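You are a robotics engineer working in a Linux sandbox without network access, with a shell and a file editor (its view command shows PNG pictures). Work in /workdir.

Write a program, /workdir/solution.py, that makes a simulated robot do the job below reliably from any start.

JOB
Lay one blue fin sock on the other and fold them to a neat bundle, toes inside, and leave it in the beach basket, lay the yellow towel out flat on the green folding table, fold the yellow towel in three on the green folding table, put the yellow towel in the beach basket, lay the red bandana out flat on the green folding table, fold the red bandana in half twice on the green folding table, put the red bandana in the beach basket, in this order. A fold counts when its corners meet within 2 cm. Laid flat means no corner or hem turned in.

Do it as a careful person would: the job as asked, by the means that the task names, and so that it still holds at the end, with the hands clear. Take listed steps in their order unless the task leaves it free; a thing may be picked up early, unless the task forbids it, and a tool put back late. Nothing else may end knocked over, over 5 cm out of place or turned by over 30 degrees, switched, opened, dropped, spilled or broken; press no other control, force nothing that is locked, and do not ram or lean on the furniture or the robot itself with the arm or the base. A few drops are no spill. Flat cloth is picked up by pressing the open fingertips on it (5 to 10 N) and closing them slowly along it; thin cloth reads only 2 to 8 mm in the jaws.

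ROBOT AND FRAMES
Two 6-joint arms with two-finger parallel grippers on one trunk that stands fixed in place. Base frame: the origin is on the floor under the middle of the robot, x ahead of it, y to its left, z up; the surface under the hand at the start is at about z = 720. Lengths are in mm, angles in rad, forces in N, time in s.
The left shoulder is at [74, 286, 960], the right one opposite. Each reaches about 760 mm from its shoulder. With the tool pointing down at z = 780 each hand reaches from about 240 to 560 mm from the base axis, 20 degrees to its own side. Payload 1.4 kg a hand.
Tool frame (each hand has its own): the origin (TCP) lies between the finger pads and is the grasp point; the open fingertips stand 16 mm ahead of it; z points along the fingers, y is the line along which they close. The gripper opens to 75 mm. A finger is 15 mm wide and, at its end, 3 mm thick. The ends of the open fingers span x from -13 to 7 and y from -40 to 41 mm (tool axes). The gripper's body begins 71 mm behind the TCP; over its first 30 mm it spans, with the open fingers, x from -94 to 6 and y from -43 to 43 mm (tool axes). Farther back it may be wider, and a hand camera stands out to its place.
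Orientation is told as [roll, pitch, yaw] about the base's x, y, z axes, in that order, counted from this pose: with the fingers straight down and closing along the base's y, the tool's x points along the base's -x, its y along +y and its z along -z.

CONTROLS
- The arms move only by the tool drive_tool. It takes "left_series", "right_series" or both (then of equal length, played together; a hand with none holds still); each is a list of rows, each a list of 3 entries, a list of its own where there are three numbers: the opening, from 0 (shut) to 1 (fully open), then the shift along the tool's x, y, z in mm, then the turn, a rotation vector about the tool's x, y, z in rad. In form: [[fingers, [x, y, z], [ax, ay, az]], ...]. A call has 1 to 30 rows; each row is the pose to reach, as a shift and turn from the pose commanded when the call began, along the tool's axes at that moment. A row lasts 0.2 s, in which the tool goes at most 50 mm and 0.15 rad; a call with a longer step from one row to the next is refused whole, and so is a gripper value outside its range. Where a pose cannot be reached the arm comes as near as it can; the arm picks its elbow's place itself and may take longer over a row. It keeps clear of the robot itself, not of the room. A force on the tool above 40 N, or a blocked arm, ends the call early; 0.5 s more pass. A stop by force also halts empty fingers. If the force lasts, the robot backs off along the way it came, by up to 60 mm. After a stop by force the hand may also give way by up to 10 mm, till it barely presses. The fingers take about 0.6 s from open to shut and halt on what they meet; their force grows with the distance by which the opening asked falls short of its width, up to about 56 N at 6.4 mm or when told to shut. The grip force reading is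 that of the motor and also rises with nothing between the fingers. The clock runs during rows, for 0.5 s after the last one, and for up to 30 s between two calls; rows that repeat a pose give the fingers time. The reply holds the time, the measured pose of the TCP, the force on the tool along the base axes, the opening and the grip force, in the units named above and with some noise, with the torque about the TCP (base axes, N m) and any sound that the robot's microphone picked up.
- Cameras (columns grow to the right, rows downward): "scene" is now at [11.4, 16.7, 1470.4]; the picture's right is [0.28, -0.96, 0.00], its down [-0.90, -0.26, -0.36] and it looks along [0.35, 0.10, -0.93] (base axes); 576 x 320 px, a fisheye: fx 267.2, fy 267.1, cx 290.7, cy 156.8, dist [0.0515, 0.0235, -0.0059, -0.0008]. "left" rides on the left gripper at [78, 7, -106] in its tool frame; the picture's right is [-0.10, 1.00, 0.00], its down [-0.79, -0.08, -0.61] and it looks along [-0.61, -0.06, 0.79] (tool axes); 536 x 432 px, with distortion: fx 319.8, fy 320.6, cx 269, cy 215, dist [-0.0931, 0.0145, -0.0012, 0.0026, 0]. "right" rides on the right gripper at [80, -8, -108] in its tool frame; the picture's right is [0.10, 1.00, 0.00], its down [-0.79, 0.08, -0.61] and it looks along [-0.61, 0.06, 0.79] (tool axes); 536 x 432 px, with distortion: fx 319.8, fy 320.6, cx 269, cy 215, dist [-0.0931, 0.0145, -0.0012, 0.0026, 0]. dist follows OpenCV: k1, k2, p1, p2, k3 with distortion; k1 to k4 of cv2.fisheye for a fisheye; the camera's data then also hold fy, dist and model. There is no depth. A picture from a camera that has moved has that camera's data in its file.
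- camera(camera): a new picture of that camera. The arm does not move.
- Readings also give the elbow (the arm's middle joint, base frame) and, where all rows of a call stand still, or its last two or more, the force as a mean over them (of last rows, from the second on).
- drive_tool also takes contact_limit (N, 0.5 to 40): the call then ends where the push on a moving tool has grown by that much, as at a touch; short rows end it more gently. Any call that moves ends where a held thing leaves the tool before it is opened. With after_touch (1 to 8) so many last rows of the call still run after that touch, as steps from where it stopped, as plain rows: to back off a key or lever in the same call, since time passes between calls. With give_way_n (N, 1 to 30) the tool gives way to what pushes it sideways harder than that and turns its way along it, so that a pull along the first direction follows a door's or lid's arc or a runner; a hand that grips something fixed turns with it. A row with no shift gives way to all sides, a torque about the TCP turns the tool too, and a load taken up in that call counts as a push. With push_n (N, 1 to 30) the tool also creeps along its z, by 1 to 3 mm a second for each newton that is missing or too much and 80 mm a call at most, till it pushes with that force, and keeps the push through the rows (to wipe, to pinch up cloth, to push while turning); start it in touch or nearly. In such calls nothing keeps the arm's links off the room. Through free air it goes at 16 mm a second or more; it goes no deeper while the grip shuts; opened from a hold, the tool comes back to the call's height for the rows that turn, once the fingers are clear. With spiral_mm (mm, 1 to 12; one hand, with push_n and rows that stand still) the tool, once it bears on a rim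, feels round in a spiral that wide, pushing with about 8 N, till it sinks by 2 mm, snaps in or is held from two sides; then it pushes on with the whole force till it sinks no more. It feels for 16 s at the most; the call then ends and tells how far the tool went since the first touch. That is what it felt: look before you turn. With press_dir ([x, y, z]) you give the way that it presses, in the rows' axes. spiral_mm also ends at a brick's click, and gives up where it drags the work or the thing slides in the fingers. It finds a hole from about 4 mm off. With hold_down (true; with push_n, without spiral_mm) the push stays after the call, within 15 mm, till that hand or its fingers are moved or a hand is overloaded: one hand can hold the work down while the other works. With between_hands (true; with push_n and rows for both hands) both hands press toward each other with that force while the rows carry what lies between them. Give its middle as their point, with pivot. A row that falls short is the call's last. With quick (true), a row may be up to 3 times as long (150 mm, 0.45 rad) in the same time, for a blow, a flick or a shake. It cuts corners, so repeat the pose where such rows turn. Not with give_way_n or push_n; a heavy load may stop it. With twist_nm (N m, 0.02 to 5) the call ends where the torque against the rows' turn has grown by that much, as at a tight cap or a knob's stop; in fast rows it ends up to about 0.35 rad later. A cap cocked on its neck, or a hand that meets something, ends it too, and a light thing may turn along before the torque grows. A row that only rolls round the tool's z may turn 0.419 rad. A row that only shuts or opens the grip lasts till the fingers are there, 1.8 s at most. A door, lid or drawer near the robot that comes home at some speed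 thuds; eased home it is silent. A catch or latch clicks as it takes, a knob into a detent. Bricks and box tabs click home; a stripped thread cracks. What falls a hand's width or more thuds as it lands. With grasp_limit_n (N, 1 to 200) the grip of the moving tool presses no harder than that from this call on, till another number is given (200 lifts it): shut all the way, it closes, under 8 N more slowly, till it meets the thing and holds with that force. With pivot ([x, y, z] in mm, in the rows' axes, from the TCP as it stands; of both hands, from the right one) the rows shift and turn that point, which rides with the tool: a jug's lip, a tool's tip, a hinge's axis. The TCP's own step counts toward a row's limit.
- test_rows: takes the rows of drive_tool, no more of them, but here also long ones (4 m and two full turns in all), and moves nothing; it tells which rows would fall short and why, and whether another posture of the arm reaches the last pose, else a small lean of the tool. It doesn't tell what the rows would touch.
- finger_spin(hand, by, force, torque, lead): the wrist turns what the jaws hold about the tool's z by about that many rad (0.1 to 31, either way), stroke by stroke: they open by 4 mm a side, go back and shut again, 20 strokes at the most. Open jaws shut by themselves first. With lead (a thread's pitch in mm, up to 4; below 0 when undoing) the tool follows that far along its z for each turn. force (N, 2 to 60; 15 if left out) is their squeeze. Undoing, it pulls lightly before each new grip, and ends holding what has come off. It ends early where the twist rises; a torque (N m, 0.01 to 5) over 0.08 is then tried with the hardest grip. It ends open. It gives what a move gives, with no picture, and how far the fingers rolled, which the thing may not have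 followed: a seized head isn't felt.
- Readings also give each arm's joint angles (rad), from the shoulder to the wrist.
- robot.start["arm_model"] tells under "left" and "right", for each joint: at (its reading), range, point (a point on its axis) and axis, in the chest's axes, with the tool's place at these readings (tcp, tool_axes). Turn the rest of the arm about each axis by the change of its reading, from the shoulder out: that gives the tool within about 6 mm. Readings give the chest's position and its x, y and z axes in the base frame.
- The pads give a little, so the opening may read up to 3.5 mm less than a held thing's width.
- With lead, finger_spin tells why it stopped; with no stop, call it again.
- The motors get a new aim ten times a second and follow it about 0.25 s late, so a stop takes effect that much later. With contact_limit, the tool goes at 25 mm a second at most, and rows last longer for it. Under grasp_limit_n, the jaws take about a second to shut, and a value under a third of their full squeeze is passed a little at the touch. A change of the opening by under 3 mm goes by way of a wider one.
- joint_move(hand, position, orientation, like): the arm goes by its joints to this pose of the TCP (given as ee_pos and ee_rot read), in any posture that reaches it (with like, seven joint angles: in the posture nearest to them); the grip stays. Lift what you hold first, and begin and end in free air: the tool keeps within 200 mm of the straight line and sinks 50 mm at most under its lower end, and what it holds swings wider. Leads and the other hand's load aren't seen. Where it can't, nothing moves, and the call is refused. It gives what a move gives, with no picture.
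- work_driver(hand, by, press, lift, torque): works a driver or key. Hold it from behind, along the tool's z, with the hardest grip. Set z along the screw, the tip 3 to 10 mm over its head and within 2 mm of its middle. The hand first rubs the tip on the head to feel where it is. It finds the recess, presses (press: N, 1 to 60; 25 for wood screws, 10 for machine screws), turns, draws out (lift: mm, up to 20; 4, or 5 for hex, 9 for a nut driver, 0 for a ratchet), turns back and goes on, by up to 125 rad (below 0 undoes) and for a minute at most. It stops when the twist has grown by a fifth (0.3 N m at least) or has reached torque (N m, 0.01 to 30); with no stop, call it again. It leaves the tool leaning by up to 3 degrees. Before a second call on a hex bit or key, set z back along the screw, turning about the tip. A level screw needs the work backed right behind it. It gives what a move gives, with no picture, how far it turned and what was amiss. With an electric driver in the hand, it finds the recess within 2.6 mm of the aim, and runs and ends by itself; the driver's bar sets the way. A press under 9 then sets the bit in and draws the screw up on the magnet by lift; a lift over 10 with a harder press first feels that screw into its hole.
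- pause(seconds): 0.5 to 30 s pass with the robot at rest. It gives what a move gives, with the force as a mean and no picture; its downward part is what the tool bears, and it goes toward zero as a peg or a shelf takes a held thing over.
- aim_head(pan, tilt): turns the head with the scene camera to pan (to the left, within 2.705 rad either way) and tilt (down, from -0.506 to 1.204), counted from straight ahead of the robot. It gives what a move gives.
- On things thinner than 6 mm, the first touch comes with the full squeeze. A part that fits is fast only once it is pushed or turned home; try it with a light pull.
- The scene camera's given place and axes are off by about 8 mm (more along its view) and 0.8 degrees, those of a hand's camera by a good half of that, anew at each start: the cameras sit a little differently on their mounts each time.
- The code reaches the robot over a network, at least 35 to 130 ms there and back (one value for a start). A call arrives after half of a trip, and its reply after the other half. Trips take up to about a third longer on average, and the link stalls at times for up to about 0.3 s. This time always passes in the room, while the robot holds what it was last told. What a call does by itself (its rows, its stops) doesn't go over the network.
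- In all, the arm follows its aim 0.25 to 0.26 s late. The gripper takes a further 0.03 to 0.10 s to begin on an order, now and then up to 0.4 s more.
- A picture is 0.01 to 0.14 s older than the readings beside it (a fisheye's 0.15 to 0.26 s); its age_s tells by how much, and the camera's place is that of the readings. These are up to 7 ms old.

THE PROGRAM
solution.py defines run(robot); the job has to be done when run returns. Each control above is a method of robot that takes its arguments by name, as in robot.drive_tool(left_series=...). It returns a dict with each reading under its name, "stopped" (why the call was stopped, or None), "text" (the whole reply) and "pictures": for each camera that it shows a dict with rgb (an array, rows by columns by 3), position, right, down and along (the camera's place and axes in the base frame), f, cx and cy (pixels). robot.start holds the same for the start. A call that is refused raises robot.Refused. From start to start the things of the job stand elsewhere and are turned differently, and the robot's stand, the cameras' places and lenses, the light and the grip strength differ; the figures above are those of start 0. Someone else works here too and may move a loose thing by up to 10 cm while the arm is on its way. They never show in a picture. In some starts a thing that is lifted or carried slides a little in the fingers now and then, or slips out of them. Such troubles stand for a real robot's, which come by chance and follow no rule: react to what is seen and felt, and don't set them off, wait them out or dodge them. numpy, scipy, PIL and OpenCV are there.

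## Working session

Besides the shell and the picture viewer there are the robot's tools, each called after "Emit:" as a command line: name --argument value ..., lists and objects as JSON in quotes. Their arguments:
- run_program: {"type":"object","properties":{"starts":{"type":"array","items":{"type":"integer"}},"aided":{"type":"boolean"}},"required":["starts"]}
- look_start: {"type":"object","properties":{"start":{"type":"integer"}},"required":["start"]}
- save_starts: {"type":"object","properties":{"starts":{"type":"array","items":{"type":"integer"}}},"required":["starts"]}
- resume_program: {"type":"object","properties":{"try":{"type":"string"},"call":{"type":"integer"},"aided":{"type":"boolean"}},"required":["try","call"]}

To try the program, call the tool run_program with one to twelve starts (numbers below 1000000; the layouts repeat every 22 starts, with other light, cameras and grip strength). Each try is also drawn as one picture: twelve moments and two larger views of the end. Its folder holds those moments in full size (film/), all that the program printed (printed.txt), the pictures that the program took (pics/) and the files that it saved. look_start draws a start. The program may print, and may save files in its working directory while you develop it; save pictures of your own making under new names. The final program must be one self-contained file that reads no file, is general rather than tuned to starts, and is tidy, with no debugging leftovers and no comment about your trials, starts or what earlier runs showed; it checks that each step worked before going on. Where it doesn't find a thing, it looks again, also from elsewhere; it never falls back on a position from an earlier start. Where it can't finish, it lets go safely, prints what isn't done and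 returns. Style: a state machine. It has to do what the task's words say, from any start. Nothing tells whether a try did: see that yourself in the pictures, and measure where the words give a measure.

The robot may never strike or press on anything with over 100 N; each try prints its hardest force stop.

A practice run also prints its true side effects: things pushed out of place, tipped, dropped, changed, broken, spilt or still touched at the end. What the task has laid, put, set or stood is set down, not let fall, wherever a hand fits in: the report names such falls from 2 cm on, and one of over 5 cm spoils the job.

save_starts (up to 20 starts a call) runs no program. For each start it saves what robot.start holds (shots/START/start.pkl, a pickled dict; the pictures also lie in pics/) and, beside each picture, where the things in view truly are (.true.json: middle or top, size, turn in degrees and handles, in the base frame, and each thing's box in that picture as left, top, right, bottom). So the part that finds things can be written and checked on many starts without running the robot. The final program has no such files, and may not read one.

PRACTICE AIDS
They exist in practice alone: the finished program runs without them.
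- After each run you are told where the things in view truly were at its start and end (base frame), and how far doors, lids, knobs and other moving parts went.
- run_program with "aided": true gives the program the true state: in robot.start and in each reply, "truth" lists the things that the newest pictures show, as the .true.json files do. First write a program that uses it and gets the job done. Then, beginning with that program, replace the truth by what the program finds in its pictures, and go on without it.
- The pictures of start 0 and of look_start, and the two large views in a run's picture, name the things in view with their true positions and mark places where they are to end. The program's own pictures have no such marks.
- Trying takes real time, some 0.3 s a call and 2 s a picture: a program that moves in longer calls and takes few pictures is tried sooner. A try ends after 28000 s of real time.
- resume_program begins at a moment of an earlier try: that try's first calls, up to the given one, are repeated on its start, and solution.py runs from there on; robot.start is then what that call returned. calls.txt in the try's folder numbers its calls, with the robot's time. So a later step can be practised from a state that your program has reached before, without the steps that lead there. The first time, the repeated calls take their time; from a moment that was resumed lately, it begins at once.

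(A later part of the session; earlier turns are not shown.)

```bash
cd /workdir && cat src/f_bench.py
```

```text
# ---------------------------------------------------------------- the table and what the hands do on it

TRAVEL_HEIGHT = 150.0
PINCH_FORCE = 6.0
SLIDE_FORCE = 4.0
STROKE_FORCE = 1.5
SLIDE_STRETCH = 8.0


def run_through(flags, index):
    """The first and last index of the longest run of true flags that comes near index."""
    labels, count = ndimage.label(flags)
    runs = [np.nonzero(labels == i + 1)[0] for i in range(count)]
    runs = [run for run in runs if run[0] - 30 < index < run[-1] + 30 and len(run) > 100]
    if not runs:
        raise Setback("the green table is not in view")
    return max(runs, key=len)[[0, -1]]


def find_table(chart, basket):
    """The table's top, as far as it is seen, up to the basket's outer side."""
    green = chart.mask("green")
    cloths = grown(chart.mask("blue") | chart.mask("yellow") | chart.mask("red"), 3)
    share = green.astype(float) / np.maximum((chart.seen & ~cloths | green)[abs(chart.grid[:, 0, 1]) < 400].sum(0), 60)
    xs, ys = chart.grid[0, :, 0], chart.grid[:, 0, 1]
    near, far = run_through(share[abs(ys) < 400].sum(0) > 0.3, np.searchsorted(xs, 400))
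    side = np.sign(basket.centre[1])
    covered = (green | (basket.inside(chart.grid) > -25))[:, near:far].mean(1) > 0.15
    right, left = run_through(covered & (side * ys < (side * basket.corners()[:, 1]).max()), np.searchsorted(ys, 0))
    low, high = np.array([xs[near], ys[right]]), np.array([xs[far], ys[left]])
    return Rect((low + high) / 2, 0.0, high - low)


def rim_lines(chart):
    """How much each cell of a chart looks like a piece of the basket's thin teal rim."""
    r, g, b = cv2.GaussianBlur(chart.image, (0, 0), 1).transpose(2, 0, 1)
    teal = (b - r) / (r + g + b + 0.3) * chart.seen
    ridges = np.clip(cv2.morphologyEx(teal, cv2.MORPH_TOPHAT, disc(12 / chart.step)), 0, 0.15)
    return cv2.GaussianBlur(ridges, (0, 0), 4 / chart.step) * shrunk(chart.seen, 3)


def find_basket(chart):
    """The basket's rim round its weave, on a chart drawn at the rim's height."""
    rim = rim_lines(chart)
    weave = shrunk(grown(chart.mask("tan"), 1), 1)
    parts = pieces(grown(shrunk(weave, 20 / chart.step), 20 / chart.step), 45000 / chart.step**2)
    guesses = [Rect.around(chart.grid[part]) for part in parts]
    fits = [fitted_rim(chart, rim, guess) for guess in guesses if guess.size.max() < 600]
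    strength, basket = max(fits, key=lambda fit: fit[0], default=(0.0, None))
    note("rim", [round(f[0], 3) for f in fits])  # dbg
    if strength < 0.08:
        raise Setback("the basket is not in view")
    return basket


def fitted_rim(chart, rim, guess):
    """Moves each side of a guessed rectangle onto the strongest line beside it."""
    best = (-1.0, None)
    shifts = np.arange(-20, 36, 2.0)
    for angle in guess.angle + np.radians(np.arange(-4, 4.1, 0.5)):
        axes = Rect(guess.centre, angle, guess.size).axes
        total, sides = 0.0, np.zeros((2, 2))
        for i, j in itertools.product(range(2), range(2)):
            offsets = (2 * j - 1) * (guess.size[i] / 2 + shifts)
            along = np.linspace(-0.4, 0.4, 60)[:, None] * guess.size[1 - i] * axes[1 - i]
            strength = chart.at(rim, guess.centre + offsets[:, None, None] * axes[i] + along).mean(1)
            total, sides[i, j] = total + strength.max(), offsets[strength.argmax()]
        if total > best[0]:
            best = total, Rect(guess.centre + sides.mean(1) @ axes, angle, sides[:, 1] - sides[:, 0])
    return best


def matched_rim(chart, basket):
    """The basket moved to where its rim shows on a chart, if that is clearly elsewhere."""
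    rim, best = np.float32(rim_lines(chart)), (-1.0, basket)
    reach = int(np.linalg.norm(basket.size) / 2 / chart.step) + 2
    for angle in basket.angle + np.radians(np.arange(-24, 24.1, 1.0)):
        stamp = np.zeros((2 * reach + 1,) * 2, np.float32)
        cv2.polylines(stamp, [np.int32(np.round(Rect((0, 0), angle, basket.size).corners() / chart.step + reach))], True, 1)
        _, score, _, cell = cv2.minMaxLoc(cv2.matchTemplate(rim, stamp / stamp.sum(), cv2.TM_CCORR))
        if score > best[0]:
            best = score, Rect(chart.low + chart.step * (np.array(cell) + reach), angle, basket.size)
    before = rim[abs(basket.inside(chart.grid)) < chart.step / 2].mean()
    note("basket", before * 100, best[0] * 100, best[1].centre - basket.centre, best[1].angle - basket.angle)  # dbg
    return best[1] if best[0] > max(0.015, 1.5 * before) else basket


class Bench:
    """The table, the basket, and the basic handgrips."""

    RIM_HEIGHT = 40.0

    def __init__(self, rig):
        self.rig = rig
        self.table = None
        self.basket = None

    @property
    def near(self):
        """The x from which on things lie on the table and in view."""
        return max(self.table.corners()[0][0], 200.0)

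    @property
    def middle(self):
        """The y of the middle of the working space."""
        return self.midway(275.0)

    @property
    def basket_hand(self):
        return "left" if self.basket.centre[1] > 0 else "right"

    def midway(self, room):
        """The y nearest to between the arms that leaves so much room toward the table's end and the basket."""
        right, left = self.table.corners()[[0, 2], 1]
        if self.basket_hand == "right":
            right = self.basket.corners()[:, 1].max()
        else:
            left = self.basket.corners()[:, 1].min()
        return float(np.clip(0.0, right + room, left - room))

    def by_basket(self, ahead, aside):
        """The place so far from the basket's middle, ahead and away from the robot's middle."""
        return self.basket.centre + np.array([ahead, aside * SIDE[self.basket_hand]]) @ self.basket.axes

    def nook(self):
        """Where the socks go, ahead and aside: into the basket's far outer corner, or its near inner one if that is out of reach."""
        places = (120, 72), (70, 72), (-118, -68)
        return next((place for place in places if dist(self.by_basket(*place), ARM_BASE[self.basket_hand]) < 655), places[-1])

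    def over_rim(self, hand, pose):
        """The pose, raised as far as is needed to keep the gripper's body off the basket's rim."""
        if pose is None:
            raise Setback("the basket is out of reach")
        balls = pose_balls(hand, pose)[1:len(TOOL_BALLS)]
        beside = abs(self.basket.inside(balls[:, :2]))
        lows = balls[:, 2] - np.sqrt(np.maximum((balls[:, 3] + 6)**2 - beside**2, 0))
        lowest_point = lows[beside < balls[:, 3] + 6].min(initial=math.inf)
        return altered(pose, rise=max(0.0, TABLE_Z + self.RIM_HEIGHT - lowest_point))

    # -- getting about

    def travel(self, goals, clearance=TRAVEL_HEIGHT):
        """Takes empty hands to these poses, over everything that lies on the table and clear of each other."""
        starts = {hand: self.rig.pose(hand) for hand in HANDS}
        for paths in plan_travel(starts, {**starts, **goals}, clearance):
            self.rig.move(paths, speed=420.0, turn_rate=1.3, quick=True)

    def roomy(self, hand, pose):
        """Whether the arm keeps to the room over the table, or to the robot's own width."""
        reach = 560.0 if self.table is None else max(560.0, (SIDE[hand] * self.table.corners()[:, 1]).max() + 25)
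        balls = pose_balls(hand, pose)
        return (SIDE[hand] * balls[:, 1] + np.minimum(balls[:, 3], 54)).max() < reach

    def parking(self, hand, bearing):
        """The arm drawn in, and swung outward by up to this angle."""
        poses = [stance(hand, ARM_BASE[hand] + 270 * direction(angle * SIDE[hand]), 215, gap=50)
                 for angle in np.arange(bearing, min(bearing, 0.3) - 0.05, -0.1)]
        return next((pose for pose in poses if self.roomy(hand, pose)), poses[-1])

    def park(self, hands=HANDS, wide=False):
        """Swings the arms out of the head camera's view of the table's middle."""
        self.travel({hand: self.parking(hand, 1.2 if wide else 0.55) for hand in hands})
        for hand in hands:
            self.rig.anchor(hand)

    # -- looking

    def overview(self, pan=0.0, height=3.0):
        low, _, high, _ = self.table.corners(margin=30)
        return Chart(self.rig.look_from_head(pan), low, high, 2.0, height)

    def survey(self):
        """Finds the table and the basket, looking past the arms swung in and then swung out."""
        self.travel({hand: self.parking(hand, -0.6) for hand in HANDS})
        views = [self.rig.look_from_head(pan) for pan in (0.6, -0.6)]
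        self.park(wide=True)
        views.append(self.rig.look_from_head())
        level, at_rim = ([Chart(view, (120, -1150), (1050, 1150), 3.0, height) for view in views]
                         for height in (0.0, self.RIM_HEIGHT))
        for charts in (level, at_rim):
            for other in charts[1:]:
                charts[0].seen = shrunk(charts[0].seen, 8) | charts[0].seen & ~other.seen
                charts[0].complete_with(other)
        self.basket = find_basket(at_rim[0])
        self.table = find_table(level[0], self.basket)
        note("table", self.table.centre, self.table.size, "basket", self.basket.centre, self.basket.size, self.basket.angle)  # dbg
        show("survey", at_rim[0], [self.basket.corners(), self.table.corners()])  # dbg

    def track_basket(self):
        """Looks where the basket stands now, from the hand beside it and from the head; returns the hand's view."""
        hand, centre = self.basket_hand, self.basket.centre
        views = [self.rig.look_from_head(0.6 * SIDE[hand]), self.rig.look_from_hand(hand)]
        wide, close = (Chart(view, centre - 390, centre + 390, 3.0, self.RIM_HEIGHT) for view in views)
        wide.complete_with(close)
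        self.basket = matched_rim(wide, self.basket)
        show("track", wide, [self.basket.corners()])  # dbg
        return views[1]

    def look_into_basket(self, colour):
        """The patches of this colour in and round the basket, as a hand's camera sees them from above."""
        hand, centre = self.basket_hand, self.basket.centre
        poses = (self.viewpoint(hand, centre + back * unit(ARM_BASE[hand] - centre), height)
                 for back in sorted(range(-100, 300, 20), key=abs) for height in (340.0, 300.0, 260.0))
        self.travel({hand: self.over_rim(hand, next((pose for pose in poses if pose is not None), None))})
        chart = Chart(self.track_basket(), centre - 330, centre + 330, 2.0, 18.0)
        return chart.patches(colour, 2000, self.off_weave(chart) & (self.table.inside(chart.grid) > -10))

    def off_weave(self, chart):
        """The cells of a chart that show something else than the basket's weave, which may pass for yellow."""
        return chart.seen & ~(chart.mask("weave") & (self.basket.inside(chart.grid) > -50))

    def on_table(self, chart):
        """The cells of a chart that show the table's top rather than the basket or the floor."""
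        rim = self.basket.corners(margin=6)
        lean = 1 + self.RIM_HEIGHT / 700
        shadow = cv2.convexHull(np.vstack([rim, rim * lean]).astype(np.float32))[:, 0]
        return (self.table.inside(chart.grid) > -8) & ~chart.polygon(shadow) & chart.seen

    def close_look(self, hand, xy, radius=150.0, height=3.0):
        return Chart(self.rig.look_from_hand(hand), xy - radius, xy + radius, 1.0, height)

    def viewpoint(self, hand, target, height=200.0, twist=0.0):
        """A pose from which the hand's camera sees the target clear of the fingers."""
        yaw = outward(hand, target) + twist
        for tilt in np.arange(-0.25, 1.0, 0.05):
            camera = tool_axes([0, 0, 0, 0.0, tilt, 0.0, 0]) @ [75.0, 0.0, -123.0]
            back = (height + camera[2]) * math.tan(tilt + 0.36) + camera[0]
            pose = stance(hand, target - back * direction(yaw), height, yaw, tilt, JAW, max_tilt=tilt, min_tilt=tilt)
            if pose is not None:
                return pose
        return None

    def calibrate(self):
        """Matches the hands to the head camera, by the socks' outlines and light touches on the table."""
        rig = self.rig
        self.park(wide=True)
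        rig.mounts["scene"] = np.zeros(6)
        scene = rig.look_from_head()
        chart = Chart(scene, *self.table.corners()[[0, 2]], 2.0, Calibration.LEVEL - TABLE_Z)
        socks = chart.patches("blue", 8000, self.on_table(chart))
        if not socks:
            raise Setback("the socks are not in view")
        calibration = Calibration(scene, socks)
        middle = np.mean([sock.centre for sock in socks], axis=0)
        bare = chart.grid[chart.depth(grown(chart.mask("green"), 2) & self.on_table(chart)) > 60][::7]
        for hand in HANDS:
            arm = rig.arms[hand]
            shots = [(middle, 260, 0.0), (middle, 230, -0.8), (middle, 230, 0.8), (middle - [70, 0], 130, 0.0),
                     (middle + [90, 0], 150, 0.4 * SIDE[hand]), (middle, 190, -0.3 * SIDE[hand]), (middle, 330, 0.0)]
            poses = [self.viewpoint(hand, *shot) for shot in shots]
            for pose in [pose for pose in poses if pose is not None][:5]:
                self.travel({hand: pose}, clearance=130)
                calibration.add_picture(arm, rig.snapshot(hand), "blue")
            for wish, tilt in (((280, 130 * SIDE[hand]), 0.0), ((570, 130 * SIDE[hand]), 0.45)):
                spots = (stance(hand, xy, 25, tilt=tilt, max_tilt=PINCH_TILT, gap=10)
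                         for xy in bare[np.argsort(dist(bare, wish))][:300])
                pose = next((pose for pose in spots if pose is not None), None)
                if pose is not None:
                    self.travel({hand: pose})
                    if self.touch(hand, pose):
                        calibration.add_touch(arm)
            self.park([hand])
        if calibration.solve() > 3.0:
            raise Setback("the cameras do not agree on where the socks lie")
        calibration.apply(rig)

    def set_up(self):
        self.survey()
        self.calibrate()
        self.survey()
        return DONE

    def touch(self, hand, pose):
        """Lowers the fingertips until the table holds them up."""
        for height in (-5, -12, -19, -26):
            self.rig.move({hand: altered(pose, height=height)}, speed=60)
            level = self.rig.arms[hand].tip()[2]
            if level - (TABLE_Z + height) > 9:
                return True
        return False

    # -- gripping

    def settle(self, goals, speed=120.0, tolerance=1.5):
        """Moves to these poses and takes out the sideways error that the joints' friction leaves."""
        self.rig.move({hand: [altered(goal, rise=25), goal] for hand, goal in goals.items()}, speed)
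        errors = {hand: goal[:2] - self.rig.arms[hand].tip()[:2] for hand, goal in goals.items()}
        return {hand: altered(goal, goal[:2] + np.clip(errors[hand], -8, 8) * (dist(errors[hand], 0) > tolerance))
                for hand, goal in goals.items()}

    def press(self, poses, thickness, force):
        """Sets the fingertips on the cloth under these poses and presses on it."""
        poses = self.settle({hand: altered(pose, height=thickness + 10) for hand, pose in poses.items()})
        poses = {hand: altered(pose, height=thickness / 2) for hand, pose in poses.items()}
        self.rig.move({hand: [pose, pressing(hand, pose, force)] for hand, pose in poses.items()}, speed=55)

    def slide(self, paths, thickness):
        """Presses the fingertips on the cloth and takes it along these paths, keeping it taut between two hands."""
        if len(paths) == 2:
            paths = {hand: [altered(pose, pose[:2] + stretch * unit(pose[:2] - other[:2])) for pose, other, stretch
                            in zip(path, paths[OTHER[hand]], np.linspace(0, SLIDE_STRETCH, len(path)))]
                     for hand, path in paths.items()}
        self.travel({hand: altered(path[0], height=HOVER) for hand, path in paths.items()})
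        self.press({hand: path[0] for hand, path in paths.items()}, thickness, SLIDE_FORCE)
        self.rig.move({hand: [pressing(hand, pose, SLIDE_FORCE) for pose in path] for hand, path in paths.items()}, speed=80)
        self.rig.move({hand: [path[-1], altered(path[-1], height=HOVER)] for hand, path in paths.items()}, speed=130)

    def stroke(self, hand, path, rest, thickness):
        """Strokes the cloth lightly along this path, while the other hand holds it down in the pose rest."""
        self.travel({hand: altered(path[0], height=HOVER), OTHER[hand]: altered(rest, height=HOVER)}, clearance=90)
        self.rig.move({hand: altered(path[0], rise=20), OTHER[hand]: altered(rest, height=thickness + 10)}, speed=120)
        self.rig.move({OTHER[hand]: [rest, pressing(OTHER[hand], rest, PINCH_FORCE)],
                       hand: [altered(path[0], rise=10), path[0]] + [pressing(hand, pose, STROKE_FORCE) for pose in path]}, speed=60)
        self.rig.move({hand: [altered(path[-1], height=height) for height in (25, HOVER)],
                       OTHER[hand]: [rest, altered(rest, height=HOVER)]}, speed=120)

    def pinch(self, poses, thickness, shifts):
        """Presses the open fingertips on the cloth under these poses and closes them slowly along it."""
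        rig = self.rig
        self.press(poses, thickness, PINCH_FORCE)
        note("pinch", {h: (rig.arms[h].tip().round(), rig.arms[h].force, round(rig.pose(h)[Z] - TABLE_Z)) for h in poses}, level=2)  # dbg
        try:
            rig.play({hand: [altered(rig.pose(hand), rig.pose(hand)[:2] + (1 - share) * shifts[hand], gap=share * pose[GAP])
                             for share in (0.72, 0.45, 0.2, 0.0)] for hand, pose in poses.items()})
        except Setback:
            rig.play({hand: [altered(rig.pose(hand), gap=0.0)] for hand in poses})
        note("  width", {h: rig.arms[h].width for h in poses}, level=2)  # dbg

    def release(self, hands, gap=30.0):
        """Opens the hands and lifts them off."""
        opened = {hand: altered(self.rig.pose(hand), gap=min(JAW, self.rig.arms[hand].width + gap)) for hand in hands}
        self.rig.move(opened, speed=70)
        self.rig.move({hand: altered(pose, rise=45) for hand, pose in opened.items()}, speed=120)

    def smooth_out(self, ways, sweep=38.0):
        """Lets go with the inner fingers keeping still, and strokes the pinched cloth outward these ways."""
        arms = self.rig.arms
        stroke = [{hand: altered(arms[hand].pose, gap=arms[hand].width + 22) for hand in ways}]
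        for out in np.linspace(0, sweep, 5):
            places = {hand: np.maximum(pose[:2] + (pose[GAP] / 2 + out) * ways[hand], [PLATE_FRONT + 62, -math.inf])
                      for hand, pose in stroke[0].items()}
            try:
                poses = {hand: arms[hand].leaned_into_reach(altered(pose, places[hand])) for hand, pose in stroke[0].items()}
            except Setback:
                break
            if len(poses) == 2 and arms_gap(poses) < min(ARMS_APART, arms_gap(stroke[0])) - 5:
                break
            stroke.append(poses)
        first, last = ({hand: altered(pose, rise=pose[GAP] / 2 * abs(math.sin(pose[ROLL]))) for hand, pose in poses.items()}
                       for poses in (stroke[:2][-1], stroke[-1]))
        self.rig.move(first, speed=60)
        self.rig.move(last, speed=70)
        self.rig.move({hand: [altered(last[hand], rise=25), altered(first[hand], rise=45, gap=JAW)] for hand in ways}, speed=130)

    def part_arms(self):
        """Swings the arms a little away from each other if they have come close."""
        poses = {hand: self.rig.pose(hand) for hand in HANDS}
        if arms_gap(poses) < ARMS_APART + 10:
            for hand, pose in poses.items():
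                pose[:2] = ARM_BASE[hand] + turned(pose[:2] - ARM_BASE[hand], 0.15 * SIDE[hand])
                pose[Z:TILT] += 15, 0.15 * SIDE[hand]
            self.rig.move(poses, speed=100)

    def let_go(self):
        """Lays down whatever the hands hold, on the table or in the basket below them, and opens them."""
        rig, paths = self.rig, {}
        shut = [hand for hand in HANDS if rig.pose(hand)[GAP] < 1]
        for hand in shut:
            pose = rig.pose(hand)
            height = pose[Z] - TABLE_Z
            if height < 200 and self.basket.inside(pose[:2]) > -40:
                paths[hand] = [altered(pose, height=min(height, self.RIM_HEIGHT + 10))]
            elif height > 30:
                y = np.clip(pose[Y], self.middle - 200, self.middle + 200) if height > 200 else pose[Y]
                x = np.clip(pose[X] - 0.4 * height, min(pose[X], 290), 600)
                paths[hand] = [poise(hand, (pose[X], y), height, pose[YAW], lean_of(pose)),
                               poise(hand, (x, y), 20, pose[YAW], lean_of(pose) * (height < 150))]
        try:
            if any(rig.arms[hand].holds() for hand in paths):
                rig.move(paths, speed=180)
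        finally:
            self.part_arms()
            if shut:
                self.release(shut)
```

```bash
cd /workdir && cat src/e_plan.py src/g_cloth.py
```

```text
# ---------------------------------------------------------------- planning grips

PINCH_TILT = 0.62
ARMS_APART = 14.0
HOVER = 60.0


def seen_outlines(patches):
    return np.vstack([np.zeros((0, 2))] + [patch.outline[patch.real] for patch in patches])


class Spot:
    """A place to pinch: one finger comes down so deep inside the cloth's outline, the other a gap further out."""

    YAWS = 24

    def __init__(self, point, inward, depth, slack=0.55, pointed=False, gap=None):
        self.point, self.inward, self.depth = np.array(point, float), unit(inward), depth
        self.slack, self.pointed = slack, pointed
        self.gap = gap or depth + 12.0

    def shifted(self, by):
        spot = copy.copy(self)
        spot.point = self.point + by
        return spot

    def carried(self, pivot, goal, turn):
        """This spot once the cloth's point at the pivot has come to the goal, and the cloth has turned."""
        spot = copy.copy(self)
        spot.point, spot.inward = goal + turned(self.point - pivot, turn), turned(self.inward, turn)
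        return spot

    def sighted(self, patches):
        """Where this spot lies on outlines seen anew; None if it is not there."""
        seen = [corner.point for patch in patches for corner in patch.corners()
                if self.pointed and corner.inward @ self.inward > 0.7 and dist(corner.point, self.point) < 30]
        seen = seen or [point for patch in patches for point in patch.outline[patch.real] if dist(point, self.point) < 35]
        return min(seen, key=lambda point: dist(point, self.point), default=None)

    def closing(self, pose):
        """The way from the outer to the inner finger of a hand in this pose."""
        across = perp(direction(pose[YAW]))
        return across * np.sign(across @ self.inward)

    def pose(self, like, deeper=0.0, dip=0.0):
        """The pinch's pose for a hand that is turned like this one, rolled by dip onto its outer finger."""
        gap, closing = min(JAW, self.gap + deeper), self.closing(like)
        pose = altered(like, self.point + (self.depth + deeper) * self.inward - gap / 2 * closing, gap=gap)
        pose[ROLL] += dip * (closing @ perp(direction(pose[YAW])))
        return pose

    def options(self, hand, tilts=(0.0,)):
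        """The poses with which this hand can pinch here, each with its awkwardness, handiest first."""
        if dist(self.point, ARM_BASE[hand]) > 670:
            return []
        bearing, found = outward(hand, self.point), []
        for angle in np.linspace(0, 2 * math.pi, self.YAWS, endpoint=False):
            off = abs(wrap(angle, math.pi))
            twist = wrap(heading(perp(self.inward)) + angle - bearing)
            if off > self.slack or abs(twist) > MAX_TWIST:
                continue
            upright = self.pose([0, 0, TABLE_Z, bearing + twist, 0, 0, 0])
            for tilt in tilts:
                pose = stance(hand, upright[:2], 0, upright[YAW], tilt, upright[GAP], PINCH_TILT)
                if pose is not None and within_reach(hand, altered(pose, height=HOVER), 6.0):
                    found.append((1.0 * off**2 + 0.1 * abs(twist) + 0.5 * abs(pose[TILT]), pose))
        return sorted(found, key=lambda option: option[0])


class HemCorner(Spot):
    """The place where two straight sides of a flat cloth meet, whatever the shape of its very tip."""

    YAWS = 36

    def __init__(self, point, sides, depth, gap=None):
        super().__init__(point, sides[0] + sides[1], depth, slack=0.55, gap=gap)
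        self.sides = sides

    def sighted(self, patches):
        ring = seen_outlines(patches) - self.point
        shifts = []
        for along, inward in (self.sides, self.sides[::-1]):
            beside = ring[(abs(ring @ along - 60) < 40) & (abs(ring @ inward) < np.minimum(30, ring @ along - 5))]
            if len(beside) >= 6:
                shifts.append(np.median(beside @ inward) * inward)
        return self.point + sum(shifts) if shifts else None


class Flank(Spot):
    """A place on a flat cloth's side, to be pinched with both fingers on the cloth, closing along that side."""

    INSET = 22.0

    def __init__(self, point, along, across):
        super().__init__(point, along, 0.0, gap=50.0)
        self.across = across

    def pose(self, like, deeper=0.0, dip=0.0):
        return altered(like, self.point + self.INSET * self.across, gap=self.gap + deeper)

    def sighted(self, patches):
        ring = seen_outlines(patches) - self.point
        beside = ring[(abs(ring @ self.inward) < 50) & (abs(ring @ self.across) < 30)]
        return self.point + np.median(beside @ self.across) * self.across if len(beside) >= 6 else None


class Bulk(Spot):
    """A place well inside a cloth, to be gripped with both fingers on it."""

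    def __init__(self, point, across, slack, gap=JAW):
        super().__init__(point, across, gap / 2, slack, gap=gap)

    def pose(self, like, deeper=0.0, dip=0.0):
        return altered(like, self.point, gap=min(JAW, self.gap + deeper))

    def sighted(self, patches):
        return self.point if any(dist(patch.cells(), self.point).min() < 10 for patch in patches) else None


class Grip:
    """How a hand is to pinch a spot, and by how much it is to turn before it lets go again."""

    def __init__(self, hand, spot, pose, cost, turn=0.0):
        self.hand, self.spot, self.pose, self.cost, self.turn = hand, spot, pose, cost, turn
        self.balls = np.array([pose_balls(hand, altered(pose, height=height)) for height in (0, HOVER)])


def one_hand_grip(spot, hands=HANDS):
    """The handiest way to pinch a spot; None if it is out of reach."""
    grips = [Grip(hand, spot, pose, cost + dist(pose[:2], ARM_BASE[hand]) / 1000)
             for hand in hands for cost, pose in spot.options(hand)]
    return min(grips, key=lambda grip: grip.cost, default=None)


def two_hand_grips(first, second, finish):
    """The ways to pinch two spots at once, handiest first, each as {hand: Grip}.

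    finish(left spot, right spot) tells where each hand is to let go and by how much it turns till then.
    """
    ranked = []
    for spots in ((first, second), (second, first)):
        sides = []
        for hand, spot, (end, turn) in zip(HANDS, spots, finish(*spots)):
            sides.append([Grip(hand, spot, pose, cost + 0.1 * abs(turn) + max(0.0, dist(end, ARM_BASE[hand]) - 520) / 200
                               + max(0.0, abs(pose[YAW] + turn - outward(hand, end)) - MAX_TWIST), turn)
                          for cost, pose in spot.options(hand, (0.0, 0.4)) if pose[TILT] > -0.05])
        if sides:
            ranked += itertools.product(*sides)
    for left, right in sorted(ranked, key=lambda pair: pair[0].cost + pair[1].cost):
        if balls_gap(left.balls, right.balls).min() > ARMS_APART:
            yield {"left": left, "right": right}


def carrying_options(hand, wishes):
    """The poses in which a hand can meet its wish (xy, height, yaw, lean), with their awkwardness."""
    xy, height, yaw, lean = wishes[hand]
    inward, onward = unit(wishes[OTHER[hand]][0] - xy), direction(outward(hand, xy))
    leans = (lean, lean + 0.35 * inward, lean + 0.45 * onward, lean + 0.9 * onward, lean + 0.5 * (inward + onward))
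    poses = [poise(hand, xy, height, yaw + twist, trial) for twist in (0.0, -0.4, 0.4, -0.9, 0.9) for trial in leans]
    return [pose for pose in poses if pose is not None]


def passable(before, after):
    """Whether the arms keep clear of each other from one pair of poses to the next."""
    return all(arms_gap({hand: before[hand] + share * (after[hand] - before[hand]) for hand in HANDS}) > ARMS_APART - 5
               for share in (1.0, 0.5, 0.25, 0.75))


def clear_path(steps, start):
    """The paths {hand: poses} on which both hands follow a list of wishes {hand: (xy, height, yaw, lean)}."""
    pairs = [start] + [{hand: poise(hand, *wishes[hand]) for hand in HANDS} for wishes in steps]
    if any(pose is None for pair in pairs for pose in pair.values()):
        raise Setback("a part of the way is out of reach")
    if not all(map(passable, pairs, pairs[1:])):
        pairs = dodging_path(steps, start)
    return {hand: [pair[hand] for pair in pairs[1:]] for hand in HANDS}


def dodging_path(steps, start, beam=6):
    """Pairs of poses that meet the wishes' places, the hands turning and leaning out of each other's way."""
    def strain(pose, yaw, lean):
        return (pose[YAW] - yaw)**2 + dist(lean_of(pose), lean)**2

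    trails = [(0.0, [start])]
    for wishes in steps:
        options = [carrying_options(hand, wishes) for hand in HANDS]
        left, right = (np.array([pose_balls(hand, pose) for pose in poses]) for hand, poses in zip(HANDS, options))
        gaps = balls_gap(left[:, None], right[None])
        costs = np.array([cost + np.add.outer(*([strain(pose, *wishes[hand][2:])
                                                 + strain(pose, trail[-1][hand][YAW], lean_of(trail[-1][hand]))
                                                 for pose in poses] for hand, poses in zip(HANDS, options)))
                          for cost, trail in trails]) + np.clip(40 - gaps, 0, None) / 40
        longer = {}
        for t, i, j in zip(*np.unravel_index(np.argsort(costs, axis=None), costs.shape)):
            pair = {"left": options[0][i], "right": options[1][j]}
            if len(longer) < beam and gaps[i, j] > ARMS_APART and (i, j) not in longer and passable(trails[t][1][-1], pair):
                longer[i, j] = costs[t, i, j], trails[t][1] + [pair]
        if not longer:
            raise Setback("the two hands cannot go this way together")
        trails = list(longer.values())
    return trails[0][1]


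def swing_path(hand, start, goal, clearance, lead):
    """Poses from start to goal: up, round the arm's base and down; lead tells how far the swing runs ahead of the reach."""
    high, over = (altered(pose, rise=max(0.0, TABLE_Z + clearance - pose[Z])) for pose in (start, goal))
    first, last = (np.array([dist(pose[:2], ARM_BASE[hand]), outward(hand, pose), pose[Z],
                             wrap(pose[YAW] - outward(hand, pose)), *pose[TILT:]]) for pose in (high, over))
    midway = (first + last) / 2 + lead * (last - first) * [-0.5, 0.5, 0, 0, -0.5, -0.5, 0]
    marks = np.vstack([np.linspace(first, midway, 7), np.linspace(midway, last, 7)[1:]])
    poses = [np.array([*(ARM_BASE[hand] + radius * direction(bearing)), z, bearing + twist, *rest])
             for radius, bearing, z, twist, *rest in marks]
    eased = [poise(hand, pose[:2], pose[Z] - TABLE_Z, pose[YAW], lean_of(pose), 6.0) for pose in poses]
    return [start] + [pose if ease is None else altered(ease, gap=pose[GAP]) for pose, ease in zip(poses, eased)] + [goal]


def plan_travel(starts, goals, clearance):
    """The moves, each as {hand: poses}, that take the hands to their goals together or in turn."""
    moving = [hand for hand in HANDS if abs(goals[hand] - starts[hand]).max() > 1e-3]
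    best = (math.inf, [])
    for height in (clearance, 80.0):
        options = [[swing_path(hand, starts[hand], goals[hand], height, lead) for lead in (0, 1, -1)]
                   if hand in moving else [[starts[hand]]] for hand in HANDS]
        options = [[(path, np.array([pose_balls(hand, pose) for pose in path])) for path in paths]
                   for hand, paths in zip(HANDS, options)]
        for order in ([HANDS], [["left"], ["right"]], [["right"], ["left"]]):
            for (left_path, left), (right_path, right) in itertools.product(*options):
                if len(order) == 1:
                    gaps = balls_gap(left, right)
                else:
                    left_first = order[0] == ["left"]
                    gaps = np.r_[balls_gap(left, right[left_first - 1]), balls_gap(left[-left_first], right)]
                risk = (np.clip(ARMS_APART + 15 - gaps, 0, None)**2).sum() + 300 * (height < clearance)
                if risk < best[0]:
                    paths = {"left": left_path[1:], "right": right_path[1:]}
                    best = risk, [{hand: paths[hand] for hand in group if hand in moving} for group in order]
        if best[0] < 300:
            break
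    return [paths for paths in best[1] if paths]
# ---------------------------------------------------------------- towel and bandana: seeing

class Crease:
    """One fold of a cloth.

    It runs turned by so much from the fold before, and is made toward this heading, the cloth's middle lying at x.
    The cloth lies in so many layers before, and has this size along and across afterward.
    """

    def __init__(self, turn, toward, x, layers, size):
        self.turn, self.toward, self.x, self.layers, self.size = turn, toward, x, layers, size


class Fabric:
    """A kind of cloth: its colour, thickness and size, how deep a pinch must go at a corner, and its folds."""

    def __init__(self, name, colour, thickness, sides, bite, creases=()):
        self.name, self.colour, self.thickness, self.sides, self.bite = name, colour, thickness, sides, bite
        self.creases = creases


SOCKS = Fabric("sock", "blue", 5.0, (85.0, 390.0), 40.0)
TOWEL = Fabric("towel", "yellow", 5.0, (295.0, 497.0), 38.0, (Crease(math.pi, math.pi, 490.0, 1, (170.0, 300.0)),))
BANDANA = Fabric("bandana", "red", 2.0, (416.0, 416.0), 33.0,
                 (Crease(0.0, 0.0, 478.0, 1, (210.0, 418.0)), Crease(math.pi / 2, math.pi, 430.0, 2, (210.0, 210.0))))


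class Quad:
    """A flat or folded cloth as a four-sided shape, told along that one of its axes which lies nearest to a hint.

    Its corners run counter-clockwise from the back right one, and are fitted to the straight sides that meet there.
    """

    def __init__(self, patch, hint, bite=0.0):
        box = Rect.around(patch.outline)
        self.patch, self.way = patch, max([*box.axes, *-box.axes], key=lambda axis: axis @ hint)
        points = np.roll(box.corners(), -np.argmin(box.corners() @ (self.way + perp(self.way))), 0)
        self.corners = [HemCorner(points[i], unit([points[i - 1] - points[i], points[i - 3] - points[i]]), bite) for i in range(4)]
        for corner in self.corners:
            point = corner.sighted([patch])
            corner.point = (corner.point if point is None else point) + 4 * corner.inward
        self.points = np.array([corner.point for corner in self.corners])
        self.sides = dist(self.points, np.roll(self.points, -1, 0))

    def excess(self, size):
        """By how much each side is longer than in a rectangle of this size, along and across."""
        return self.sides - np.tile(size, 2)

    def matches(self, size):
        """Whether the shape is what a neat fold to this size leaves."""
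        excess = self.excess(size)
        return excess.min() > -22 and excess[::2].max() < 13 and excess[1::2].max() < 18 and self.nicks().max() < 24

    def nicks(self):
        """How far the cloth stays back from each corner."""
        return np.array([((self.patch.outline - corner.point) @ corner.inward).min() for corner in self.corners])

    def dent(self):
        """How far the sides sink in between the corners."""
        ring = self.patch.outline[self.patch.real & (dist(self.patch.outline[:, None], self.points).min(1) > 45)]
        inward = perp(unit(np.roll(self.points, -1, 0) - self.points))
        return ((ring[:, None] - self.points) * inward).sum(-1).min(1).max(initial=0.0)


class Hold:
    """A place on a cloth's outline to pick it up by, and how much it is worth: most at a corner of its own."""

    def __init__(self, index, spot, worth):
        self.index, self.spot, self.point, self.worth = index, spot, spot.point, worth


class Sheet:
    """A cloth as it lies: which parts of its outline are its own hems and corners rather than folds."""

    def __init__(self, patch, fabric):
        self.patch, self.fabric = patch, fabric
        image = patch.chart.image
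        self.pale = image.min(-1) / (image.max(-1) + 0.05)
        hems = self.beside_border() if fabric is BANDANA else self.square_to_stripes()
        self.hems = ndimage.uniform_filter1d(hems, 7, mode="wrap")
        self.tree = cKDTree(patch.outline)
        self.corners = [(corner, self.freedom(corner)) for corner in patch.corners()]

    def inside(self, layer, depths):
        """A layer's values at these depths inside each point of the outline."""
        patch = self.patch
        normals = unit(ndimage.gaussian_filter1d(patch.normals, 3, axis=0, mode="wrap"))
        cells = patch.chart.cells(patch.outline[:, None] - normals[:, None] * np.asarray(depths)[:, None])
        return ndimage.map_coordinates(layer, [cells[..., 1], cells[..., 0]], order=1)

    def beside_border(self):
        pale = self.inside(self.pale, np.arange(5.0, 33.0))
        ridge = (pale[:, 7:-7] - np.maximum(pale[:, :-14], pale[:, 14:])).max(1)
        return np.clip((ndimage.uniform_filter1d(ridge, 7, mode="wrap") - 0.05) / 0.1, 0, 1)

    def square_to_stripes(self):
        patch, step = self.patch, self.patch.chart.step
        rows, cols = np.gradient(cv2.GaussianBlur(self.pale, (0, 0), 2 / step), step)
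        slope = (cols + 1j * rows) * shrunk(patch.mask, 9 / step)
        grain = slope**4 / (abs(slope)**2 + 1e-9)
        real, imag, power = (self.inside(cv2.GaussianBlur(np.float32(layer), (0, 0), 22 / step), [25.0])[:, 0]
                             for layer in (grain.real, grain.imag, abs(grain)))
        normals = unit(ndimage.gaussian_filter1d(patch.normals, 4, axis=0, mode="wrap")) @ [1, 1j]
        agreement = ((real + 1j * imag) / normals**4).real / (power + 1e-5)
        return np.clip((agreement - 0.35) / 0.4, 0, 1)

    def freedom(self, corner):
        """How sure it is that this is one of the cloth's own corners, lying free."""
        index = self.tree.query(corner.point)[1]
        legs = [self.hems[(index + way * np.arange(10, 26)) % len(self.hems)].mean() for way in (1, -1)]
        return float(corner.squareness()**0.4 * (0.1 + 0.9 * min(legs))**0.7 * (0.2 + 0.8 * max(legs)))

    def holds(self):
        patch, bite = self.patch, self.fabric.bite
        found = [Hold(self.tree.query(corner.point)[1], Spot(corner.point, corner.inward, bite, pointed=True), 0.2 + freedom)
                 for corner, freedom in self.corners]
        bend = (np.roll(patch.normals, 8, 0) * np.roll(patch.normals, -8, 0)).sum(1)
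        for i in range(0, len(patch.outline), 8):
            if patch.real[i] and bend[i] > 0.75 and all(dist(c.point, patch.outline[i]) > 30 for c, _ in self.corners):
                inward = -patch.normals.take(range(i - 5, i + 6), 0, mode="wrap").mean(0)
                found.append(Hold(i, Spot(patch.outline[i], inward, bite - 3), 0.1 + 0.35 * self.hems[i]))
        return found

    def hem_between(self, first, second):
        """How sure it is that one and the same hem runs between two places of the outline."""
        ring, count = self.patch.outline, len(self.hems)
        if (second - first) % count > count / 2:
            first, second = second, first
        run = np.arange(first, first + (second - first) % count + 1) % count
        detour = len(run) * Patch.SPACING / dist(ring[first], ring[second])
        return self.hems[run[8:-8]].mean()**2 * np.clip((1.16 - detour) / 0.1, 0, 1)

    def openness(self):
        return self.patch.area / math.prod(self.fabric.sides)

    def promise(self, a, b):
        """How open the cloth is likely to hang from these two holds."""
        span, short, long = dist(a.point, b.point), *self.fabric.sides
        if span < 170:
            return 0.0
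        hem = self.hem_between(a.index, b.index)
        reach = np.clip((span / short - 0.35) / 0.5, 0, 1) * min(span / long, 1.0)**(0.7 * (1 - hem))
        return a.worth * b.worth * reach * (0.5 if span > 1.06 * long else 0.7 + 2.5 * hem)

    def quad(self):
        """The cloth's shape, told along its longer axis and away from the robot."""
        box = Rect.around(self.patch.outline)
        axis = box.axes[int(box.size[1] > box.size[0] + 80)]
        return Quad(self.patch, axis * math.copysign(1.0, axis[0]), self.fabric.bite)

    def flaws(self):
        """By how many mm the cloth's sides, and its corners, fail to lie as in a full rectangle."""
        quad = self.quad()
        note("FLAT", quad.excess(self.fabric.sides[::-1]).round(), quad.nicks().round(), quad.dent(), true_state(self.fabric.colour, quad.points))  # dbg
        return max(abs(quad.excess(self.fabric.sides[::-1])).max() - 14, quad.dent() - 11), quad.nicks().max() - 11
```

```bash
cd /workdir && cat src/a_geometry.py; sed -n 258,275p src/i_spread.py; cat tmp/t8.py
```

```text
import copy
import functools
import itertools
import math

import cv2
import numpy as np
from scipy import ndimage
from scipy.spatial import cKDTree
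from scipy.spatial.transform import Rotation
from debug import note, show, nearest, lowest, V, shots, true_state, true_local, own  # dbg

TABLE_Z = 720.0
SHOULDER_Z = 960.0
JAW = 75.0
HANDS = ("left", "right")
SIDE = {"left": 1.0, "right": -1.0}
OTHER = {"left": "right", "right": "left"}
ARM_BASE = {hand: np.array([60.0, 300.0 * SIDE[hand]]) for hand in HANDS}
UPPER_ARM, FOREARM, WRIST_LINK, ELBOW_CRANK = 264.0, 252.3, 74.0, 0.2403
WRIST_TO_TCP = np.array([44.1, 0.0, 166.4])
TCP_TO_TIP = np.array([4.0, 0.0, 16.0])
FINGERS_DOWN = np.diag([-1.0, 1.0, -1.0])
UP = np.array([0.0, 0.0, 1.0])
PLATE_FRONT = 152.0
MAX_TWIST = 1.85
JOINT_STIFFNESS = np.array([68e3, 68e3, 68e3, 16e3, 16e3, 16e3])

# A pose is an array: the fingertips' place, the tool's yaw, tilt and roll, and the jaws' gap.
X, Y, Z, YAW, TILT, ROLL, GAP = range(7)


# What a state tells: its step is seen to be done, it has acted and must look again, or an earlier step has come undone.
DONE, AGAIN, UNDONE = range(3)


class Setback(Exception):
    """A step did not work out; the state machine looks again and carries on from what it sees."""


# ---------------------------------------------------------------- geometry

def unit(v):
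    v = np.asarray(v, float)
    return v / np.maximum(np.linalg.norm(v, axis=-1, keepdims=True), 1e-9)


def dist(a, b):
    return np.linalg.norm(np.asarray(a, float) - np.asarray(b, float), axis=-1)


def heading(v):
    return math.atan2(v[1], v[0])


def direction(angle):
    return np.array([math.cos(angle), math.sin(angle)])


def perp(v):
    v = np.asarray(v, float)
    return np.stack([-v[..., 1], v[..., 0]], -1)


def turned(v, angle):
    return np.asarray(v, float) * math.cos(angle) + perp(v) * math.sin(angle)


def wrap(angle, period=2 * math.pi):
    return (angle + period / 2) % period - period / 2


def off_line(points, start, end):
    """How far points lie from the stretch between start and end."""
    share = np.clip((points - start) @ (end - start) / dist(start, end)**2, 0, 1)
    return dist(points, start + share[..., None] * (end - start))


def spin(rotvec):
    return cv2.Rodrigues(np.asarray(rotvec, float))[0]


# ---------------------------------------------------------------- arm model

def tool_axes(pose):
    """Axes of a tool whose fingers lean by the pose's tilt toward its yaw, and by its roll to the left of that."""
    return spin(pose[YAW] * UP) @ spin([pose[ROLL], -pose[TILT], 0.0]) @ FINGERS_DOWN


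def tool_angles(axes):
    """The yaw, tilt and roll that give these axes."""
    lean = unit(axes[:2, 2]) * math.acos(np.clip(-axes[2, 2], -1, 1))
    yaw = heading((spin([*perp(lean), 0.0]) @ axes @ FINGERS_DOWN)[:, 0])
    return (yaw, *turned(lean, -yaw))


def solve_arm(hand, pose):
    """Joint angles (signed as on the right arm) for a pose, and the reach to spare in mm."""
    axes = tool_axes(pose)
    x, y, z = axes.T
    wrist = pose[:3] - axes @ (WRIST_TO_TCP + TCP_TO_TIP)
    q1 = heading(wrist[:2] - ARM_BASE[hand])
    out = np.array([math.cos(q1), math.sin(q1), 0.0])
    pitch = math.atan2(z @ out, z[2]) % (2 * math.pi)
    q5 = math.asin(max(-1.0, min(1.0, z[1] * out[0] - z[0] * out[1])))
    hinge = out * math.cos(pitch) - UP * math.sin(pitch)
    q6 = math.atan2(-(hinge @ y), hinge @ x)
    r = math.hypot(*(wrist[:2] - ARM_BASE[hand])) - 20.0 - WRIST_LINK * math.sin(pitch)
    h = wrist[2] - SHOULDER_Z - WRIST_LINK * math.cos(pitch)
    span = math.hypot(r, h)
    cosine = (span**2 - UPPER_ARM**2 - FOREARM**2) / (2 * UPPER_ARM * FOREARM)
    bend = math.acos(max(-1.0, min(1.0, cosine)))
    q2 = math.atan2(r, h) - math.atan2(FOREARM * math.sin(bend), UPPER_ARM + FOREARM * math.cos(bend))
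    q3 = bend + ELBOW_CRANK
    return np.array([q1, q2, q3, pitch - q2 - q3, q5, q6]), UPPER_ARM + FOREARM - span


def arm_frames(hand, q):
    """The chain shoulder, elbow, wrist pitch joint, wrist, TCP, and the tool's axes."""
    out = np.array([math.cos(q[0]), math.sin(q[0]), 0.0])
    across = np.array([-out[1], out[0], 0.0])

    def link(angle):
        return out * math.sin(angle) + UP * math.cos(angle)

    pitch = q[1] + q[2] + q[3]
    shoulder = np.array([*ARM_BASE[hand], SHOULDER_Z]) + 20.0 * out
    elbow = shoulder + UPPER_ARM * link(q[1])
    knuckle = elbow + FOREARM * link(q[1] + q[2] - ELBOW_CRANK)
    wrist = knuckle + WRIST_LINK * link(pitch)
    hinge = link(pitch + math.pi / 2)
    z = link(pitch) * math.cos(q[4]) + across * math.sin(q[4])
    side = across * math.cos(q[4]) - link(pitch) * math.sin(q[4])
    x = hinge * math.cos(q[5]) + side * math.sin(q[5])
    y = side * math.cos(q[5]) - hinge * math.sin(q[5])
    axes = np.array([x, y, z]).T
    return np.array([shoulder, elbow, knuckle, wrist, wrist + axes @ WRIST_TO_TCP]), axes


# Balls (x, y, z, radius) in the tool frame that cover the fingers, the gripper and its camera.
TOOL_BALLS = np.array([[-8, 0, -20, 14], [-25, 0, -50, 28], [-82, 36, -88, 32], [-82, -36, -88, 32], [-20, 38, -80, 29],
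                       [-20, -38, -80, 29], [-44, 0, -130, 34], [25, 0, -115, 14], [85, 0, -112, 26]], float)
PLATE_MARGINS = np.array([8, 8, 8, 8, 8, 8, 8, 18, 0, 0])


def arm_balls(hand, q):
    """Balls (x, y, z, radius) that cover the arm; those of the tool come first."""
    chain, axes = arm_frames(hand, q)
    tool = np.column_stack([chain[4] + TOOL_BALLS[:, :3] @ axes.T, TOOL_BALLS[:, 3]])
    links = np.vstack([chain[3], np.linspace(chain[2], chain[1], 7), np.linspace(chain[1], chain[0], 7)[1:]])
    return np.vstack([tool, np.column_stack([links, [54, 74] + [66] * 5 + [72] * 7])])


def plate_gap(hand, q):
    """How far the hand and wrist keep from the plate that carries the arms."""
    balls = arm_balls(hand, q)[1:len(TOOL_BALLS) + 2]
    plate = np.clip(balls[:, :3], [-100, -410, 0], [PLATE_FRONT, 410, 895])
    return (dist(balls[:, :3], plate) - np.minimum(balls[:, 3], 46) - PLATE_MARGINS).min()


def within_reach(hand, pose, spare=12.0):
    """Whether the arm takes this pose clear of its joint stops, its own plate and the table."""
    q, left_over = solve_arm(hand, pose)
    if left_over < spare or not (abs(q[0]) < 2.3 and -1.2 < q[1] < 1.95 and q[2] < 2.92
                                 and abs(q[3]) < 1.42 and abs(q[4]) < 1.3 and abs(q[5]) < 1.95):
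        return False
    balls = arm_balls(hand, q)[2:len(TOOL_BALLS)]
    margin = 13 + np.clip((dist(pose[:2], ARM_BASE[hand]) - 480) / 3, 0, 25)
    return bool(plate_gap(hand, q) > margin and (balls[:, 2] - balls[:, 3] > TABLE_Z + 8).all())


def balls_gap(a, b):
    """The least distance between two sets of balls, or between each two of two rows of such sets."""
    a, b = a[..., :, None, :], b[..., None, :, :]
    return (dist(a[..., :3], b[..., :3]) - a[..., 3] - b[..., 3]).min((-1, -2))


def pose_balls(hand, pose):
    return arm_balls(hand, solve_arm(hand, pose)[0])


def arms_gap(poses):
    """The distance between the two arms at these poses."""
    return balls_gap(*(pose_balls(hand, poses[hand]) for hand in HANDS))


def outward(hand, xy):
    """The heading from the arm's base to a point."""
    return heading(np.asarray(xy[:2], float) - ARM_BASE[hand])


def stance(hand, xy, height, yaw=None, tilt=0.0, gap=0.0, max_tilt=2.1, min_tilt=-0.4, spare=16.0):
    """The pose at this height over the table that leans most nearly by tilt; None if there is none."""
    yaw = outward(hand, xy) if yaw is None else yaw
    leans = tilt + 0.1 * np.array(sorted(range(-12, 22), key=abs))
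    for lean in leans[(leans <= max(max_tilt, tilt)) & (leans >= min(min_tilt, tilt))]:
        pose = np.array([xy[0], xy[1], TABLE_Z + height, yaw, lean, 0.0, gap])
        if within_reach(hand, pose, spare):
            return pose
    return None


def leaned(hand, pose, lean):
    """The pose with the fingers leaning further away from the arm's base."""
    pose = np.array(pose, float)
    pose[TILT:GAP] += lean * direction(outward(hand, pose) - pose[YAW])
    return pose


LEANS = 0.08 * np.array(sorted(range(-6, 28), key=abs))


def poise(hand, xy, height, yaw=None, lean=(0.0, 0.0), spare=16.0):
    """A pose for carrying, as near to this yaw and lean (base axes) as the arm allows; None if there is none."""
    bearing = outward(hand, xy)
    twist = 0.0 if yaw is None else np.clip(yaw - bearing, -MAX_TWIST, MAX_TWIST)
    for yaw in bearing + np.linspace(twist, 0.0, 1 + int(abs(twist) / 0.2)):
        pose = np.array([xy[0], xy[1], TABLE_Z + height, yaw, *turned(lean, -yaw), 0.0])
        for more in LEANS:
            if within_reach(hand, leaned(hand, pose, more), spare):
                return leaned(hand, pose, more)
    return None


def pressing(hand, pose, force):
    """The pose to command so that the soft joints press the fingertips straight down where they stand in this one."""
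    def tip_frame(q):
        chain, axes = arm_frames(hand, q)
        return chain[4] + axes @ TCP_TO_TIP, axes

    q = solve_arm(hand, pose)[0]
    levers = np.array([tip_frame(q + 1e-4 * step)[0][2] - tip_frame(q)[0][2] for step in np.eye(6)]) / 1e-4
    tip, axes = tip_frame(q - force * levers / JOINT_STIFFNESS)
    yaw, tilt, roll = tool_angles(axes)
    return np.array([*tip, pose[YAW] + wrap(yaw - pose[YAW]), tilt, roll, pose[GAP]])


def lean_of(pose):
    return turned(pose[TILT:GAP], pose[YAW])


def altered(pose, xy=None, height=None, gap=None, rise=0.0):
    pose = np.array(pose, float)
    if xy is not None:
        pose[:2] = xy
    if height is not None:
        pose[Z] = TABLE_Z + height
    if gap is not None:
        pose[GAP] = gap
    pose[Z] += rise
    return pose
                break
        return span

    def swing_out(self, grips, span, length, away):
        """Swings the hanging cloth out and draws it back, so that its hem lands trailing; with away, the other way round."""
        def at(x, height, slack=12.0):
            return self.abreast(grips, max(2 * SWING_MIDDLE - x, 266) if away else x, height, span - slack)

        end, high = np.clip(640 - length, self.bench.near + 62, 310), min(length + 40, 540)
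        start, *xs = LONG_SWING if length > 440 else SWING
        self.both([at(440, max(0.75 * high, self.rig.pose("left")[Z] - TABLE_Z - 20)), at(start, high)],
                  speed=330, turn_rate=1.0, quick=True)
        marks = zip(xs, [high] * 3 + list(np.linspace(high - 25, max(0.2 * length, length - 270), 4)))
        self.rig.sweep(clear_path([at(*mark) for mark in marks], {hand: self.rig.pose(hand) for hand in HANDS}))
        self.both([at(end + 45, 25, 3.0), at(end, 8.0, 3.0)], speed=160)
        self.check_held(HANDS)

    def spread(self, grips, hoist, worths):
import sys; sys.path.insert(0,'/workdir/dev')
from off import *
import time
class B:
    rig=None; middle=0.; near=200
    def stroke(s,h,p,r,l): print('     lean',[round(dist(lean_of(q),0),2) for q in p+[r]])
H=SheetHandler(B(),BANDANA)
for x,y,sx in [(686,208,-1),(700,-208,-1),(686,271,-1),(686,-145,-1),(686,-260,-1),(222,105,1),(232,-105,1),(242,105,1),(222,-42,1),(222,168,1),(235,208,1),(235,-208,1),(235,271,1),(738,148,-1)]:
    t=time.time(); print(x,y,H.flatten(HemCorner(np.array([x,y]),np.array([[sx,0],[0,-np.sign(y)]]),30),4),'%.2f'%(time.time()-t))
for e,r in (((700,110),(280,110)),((280,110),(700,110)),((700,-110),(280,-110)),((700,173),(280,173)),((310,210),(310,-210)),((620,170),(275,170))):
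    e,r=np.array(e),np.array(r); st=np.outer((0,25,50,75),unit(e-r)); t=time.time(); print(e,H.stroke(e-st,unit(e-r),r+st,5),'%.2f'%(time.time()-t))
```

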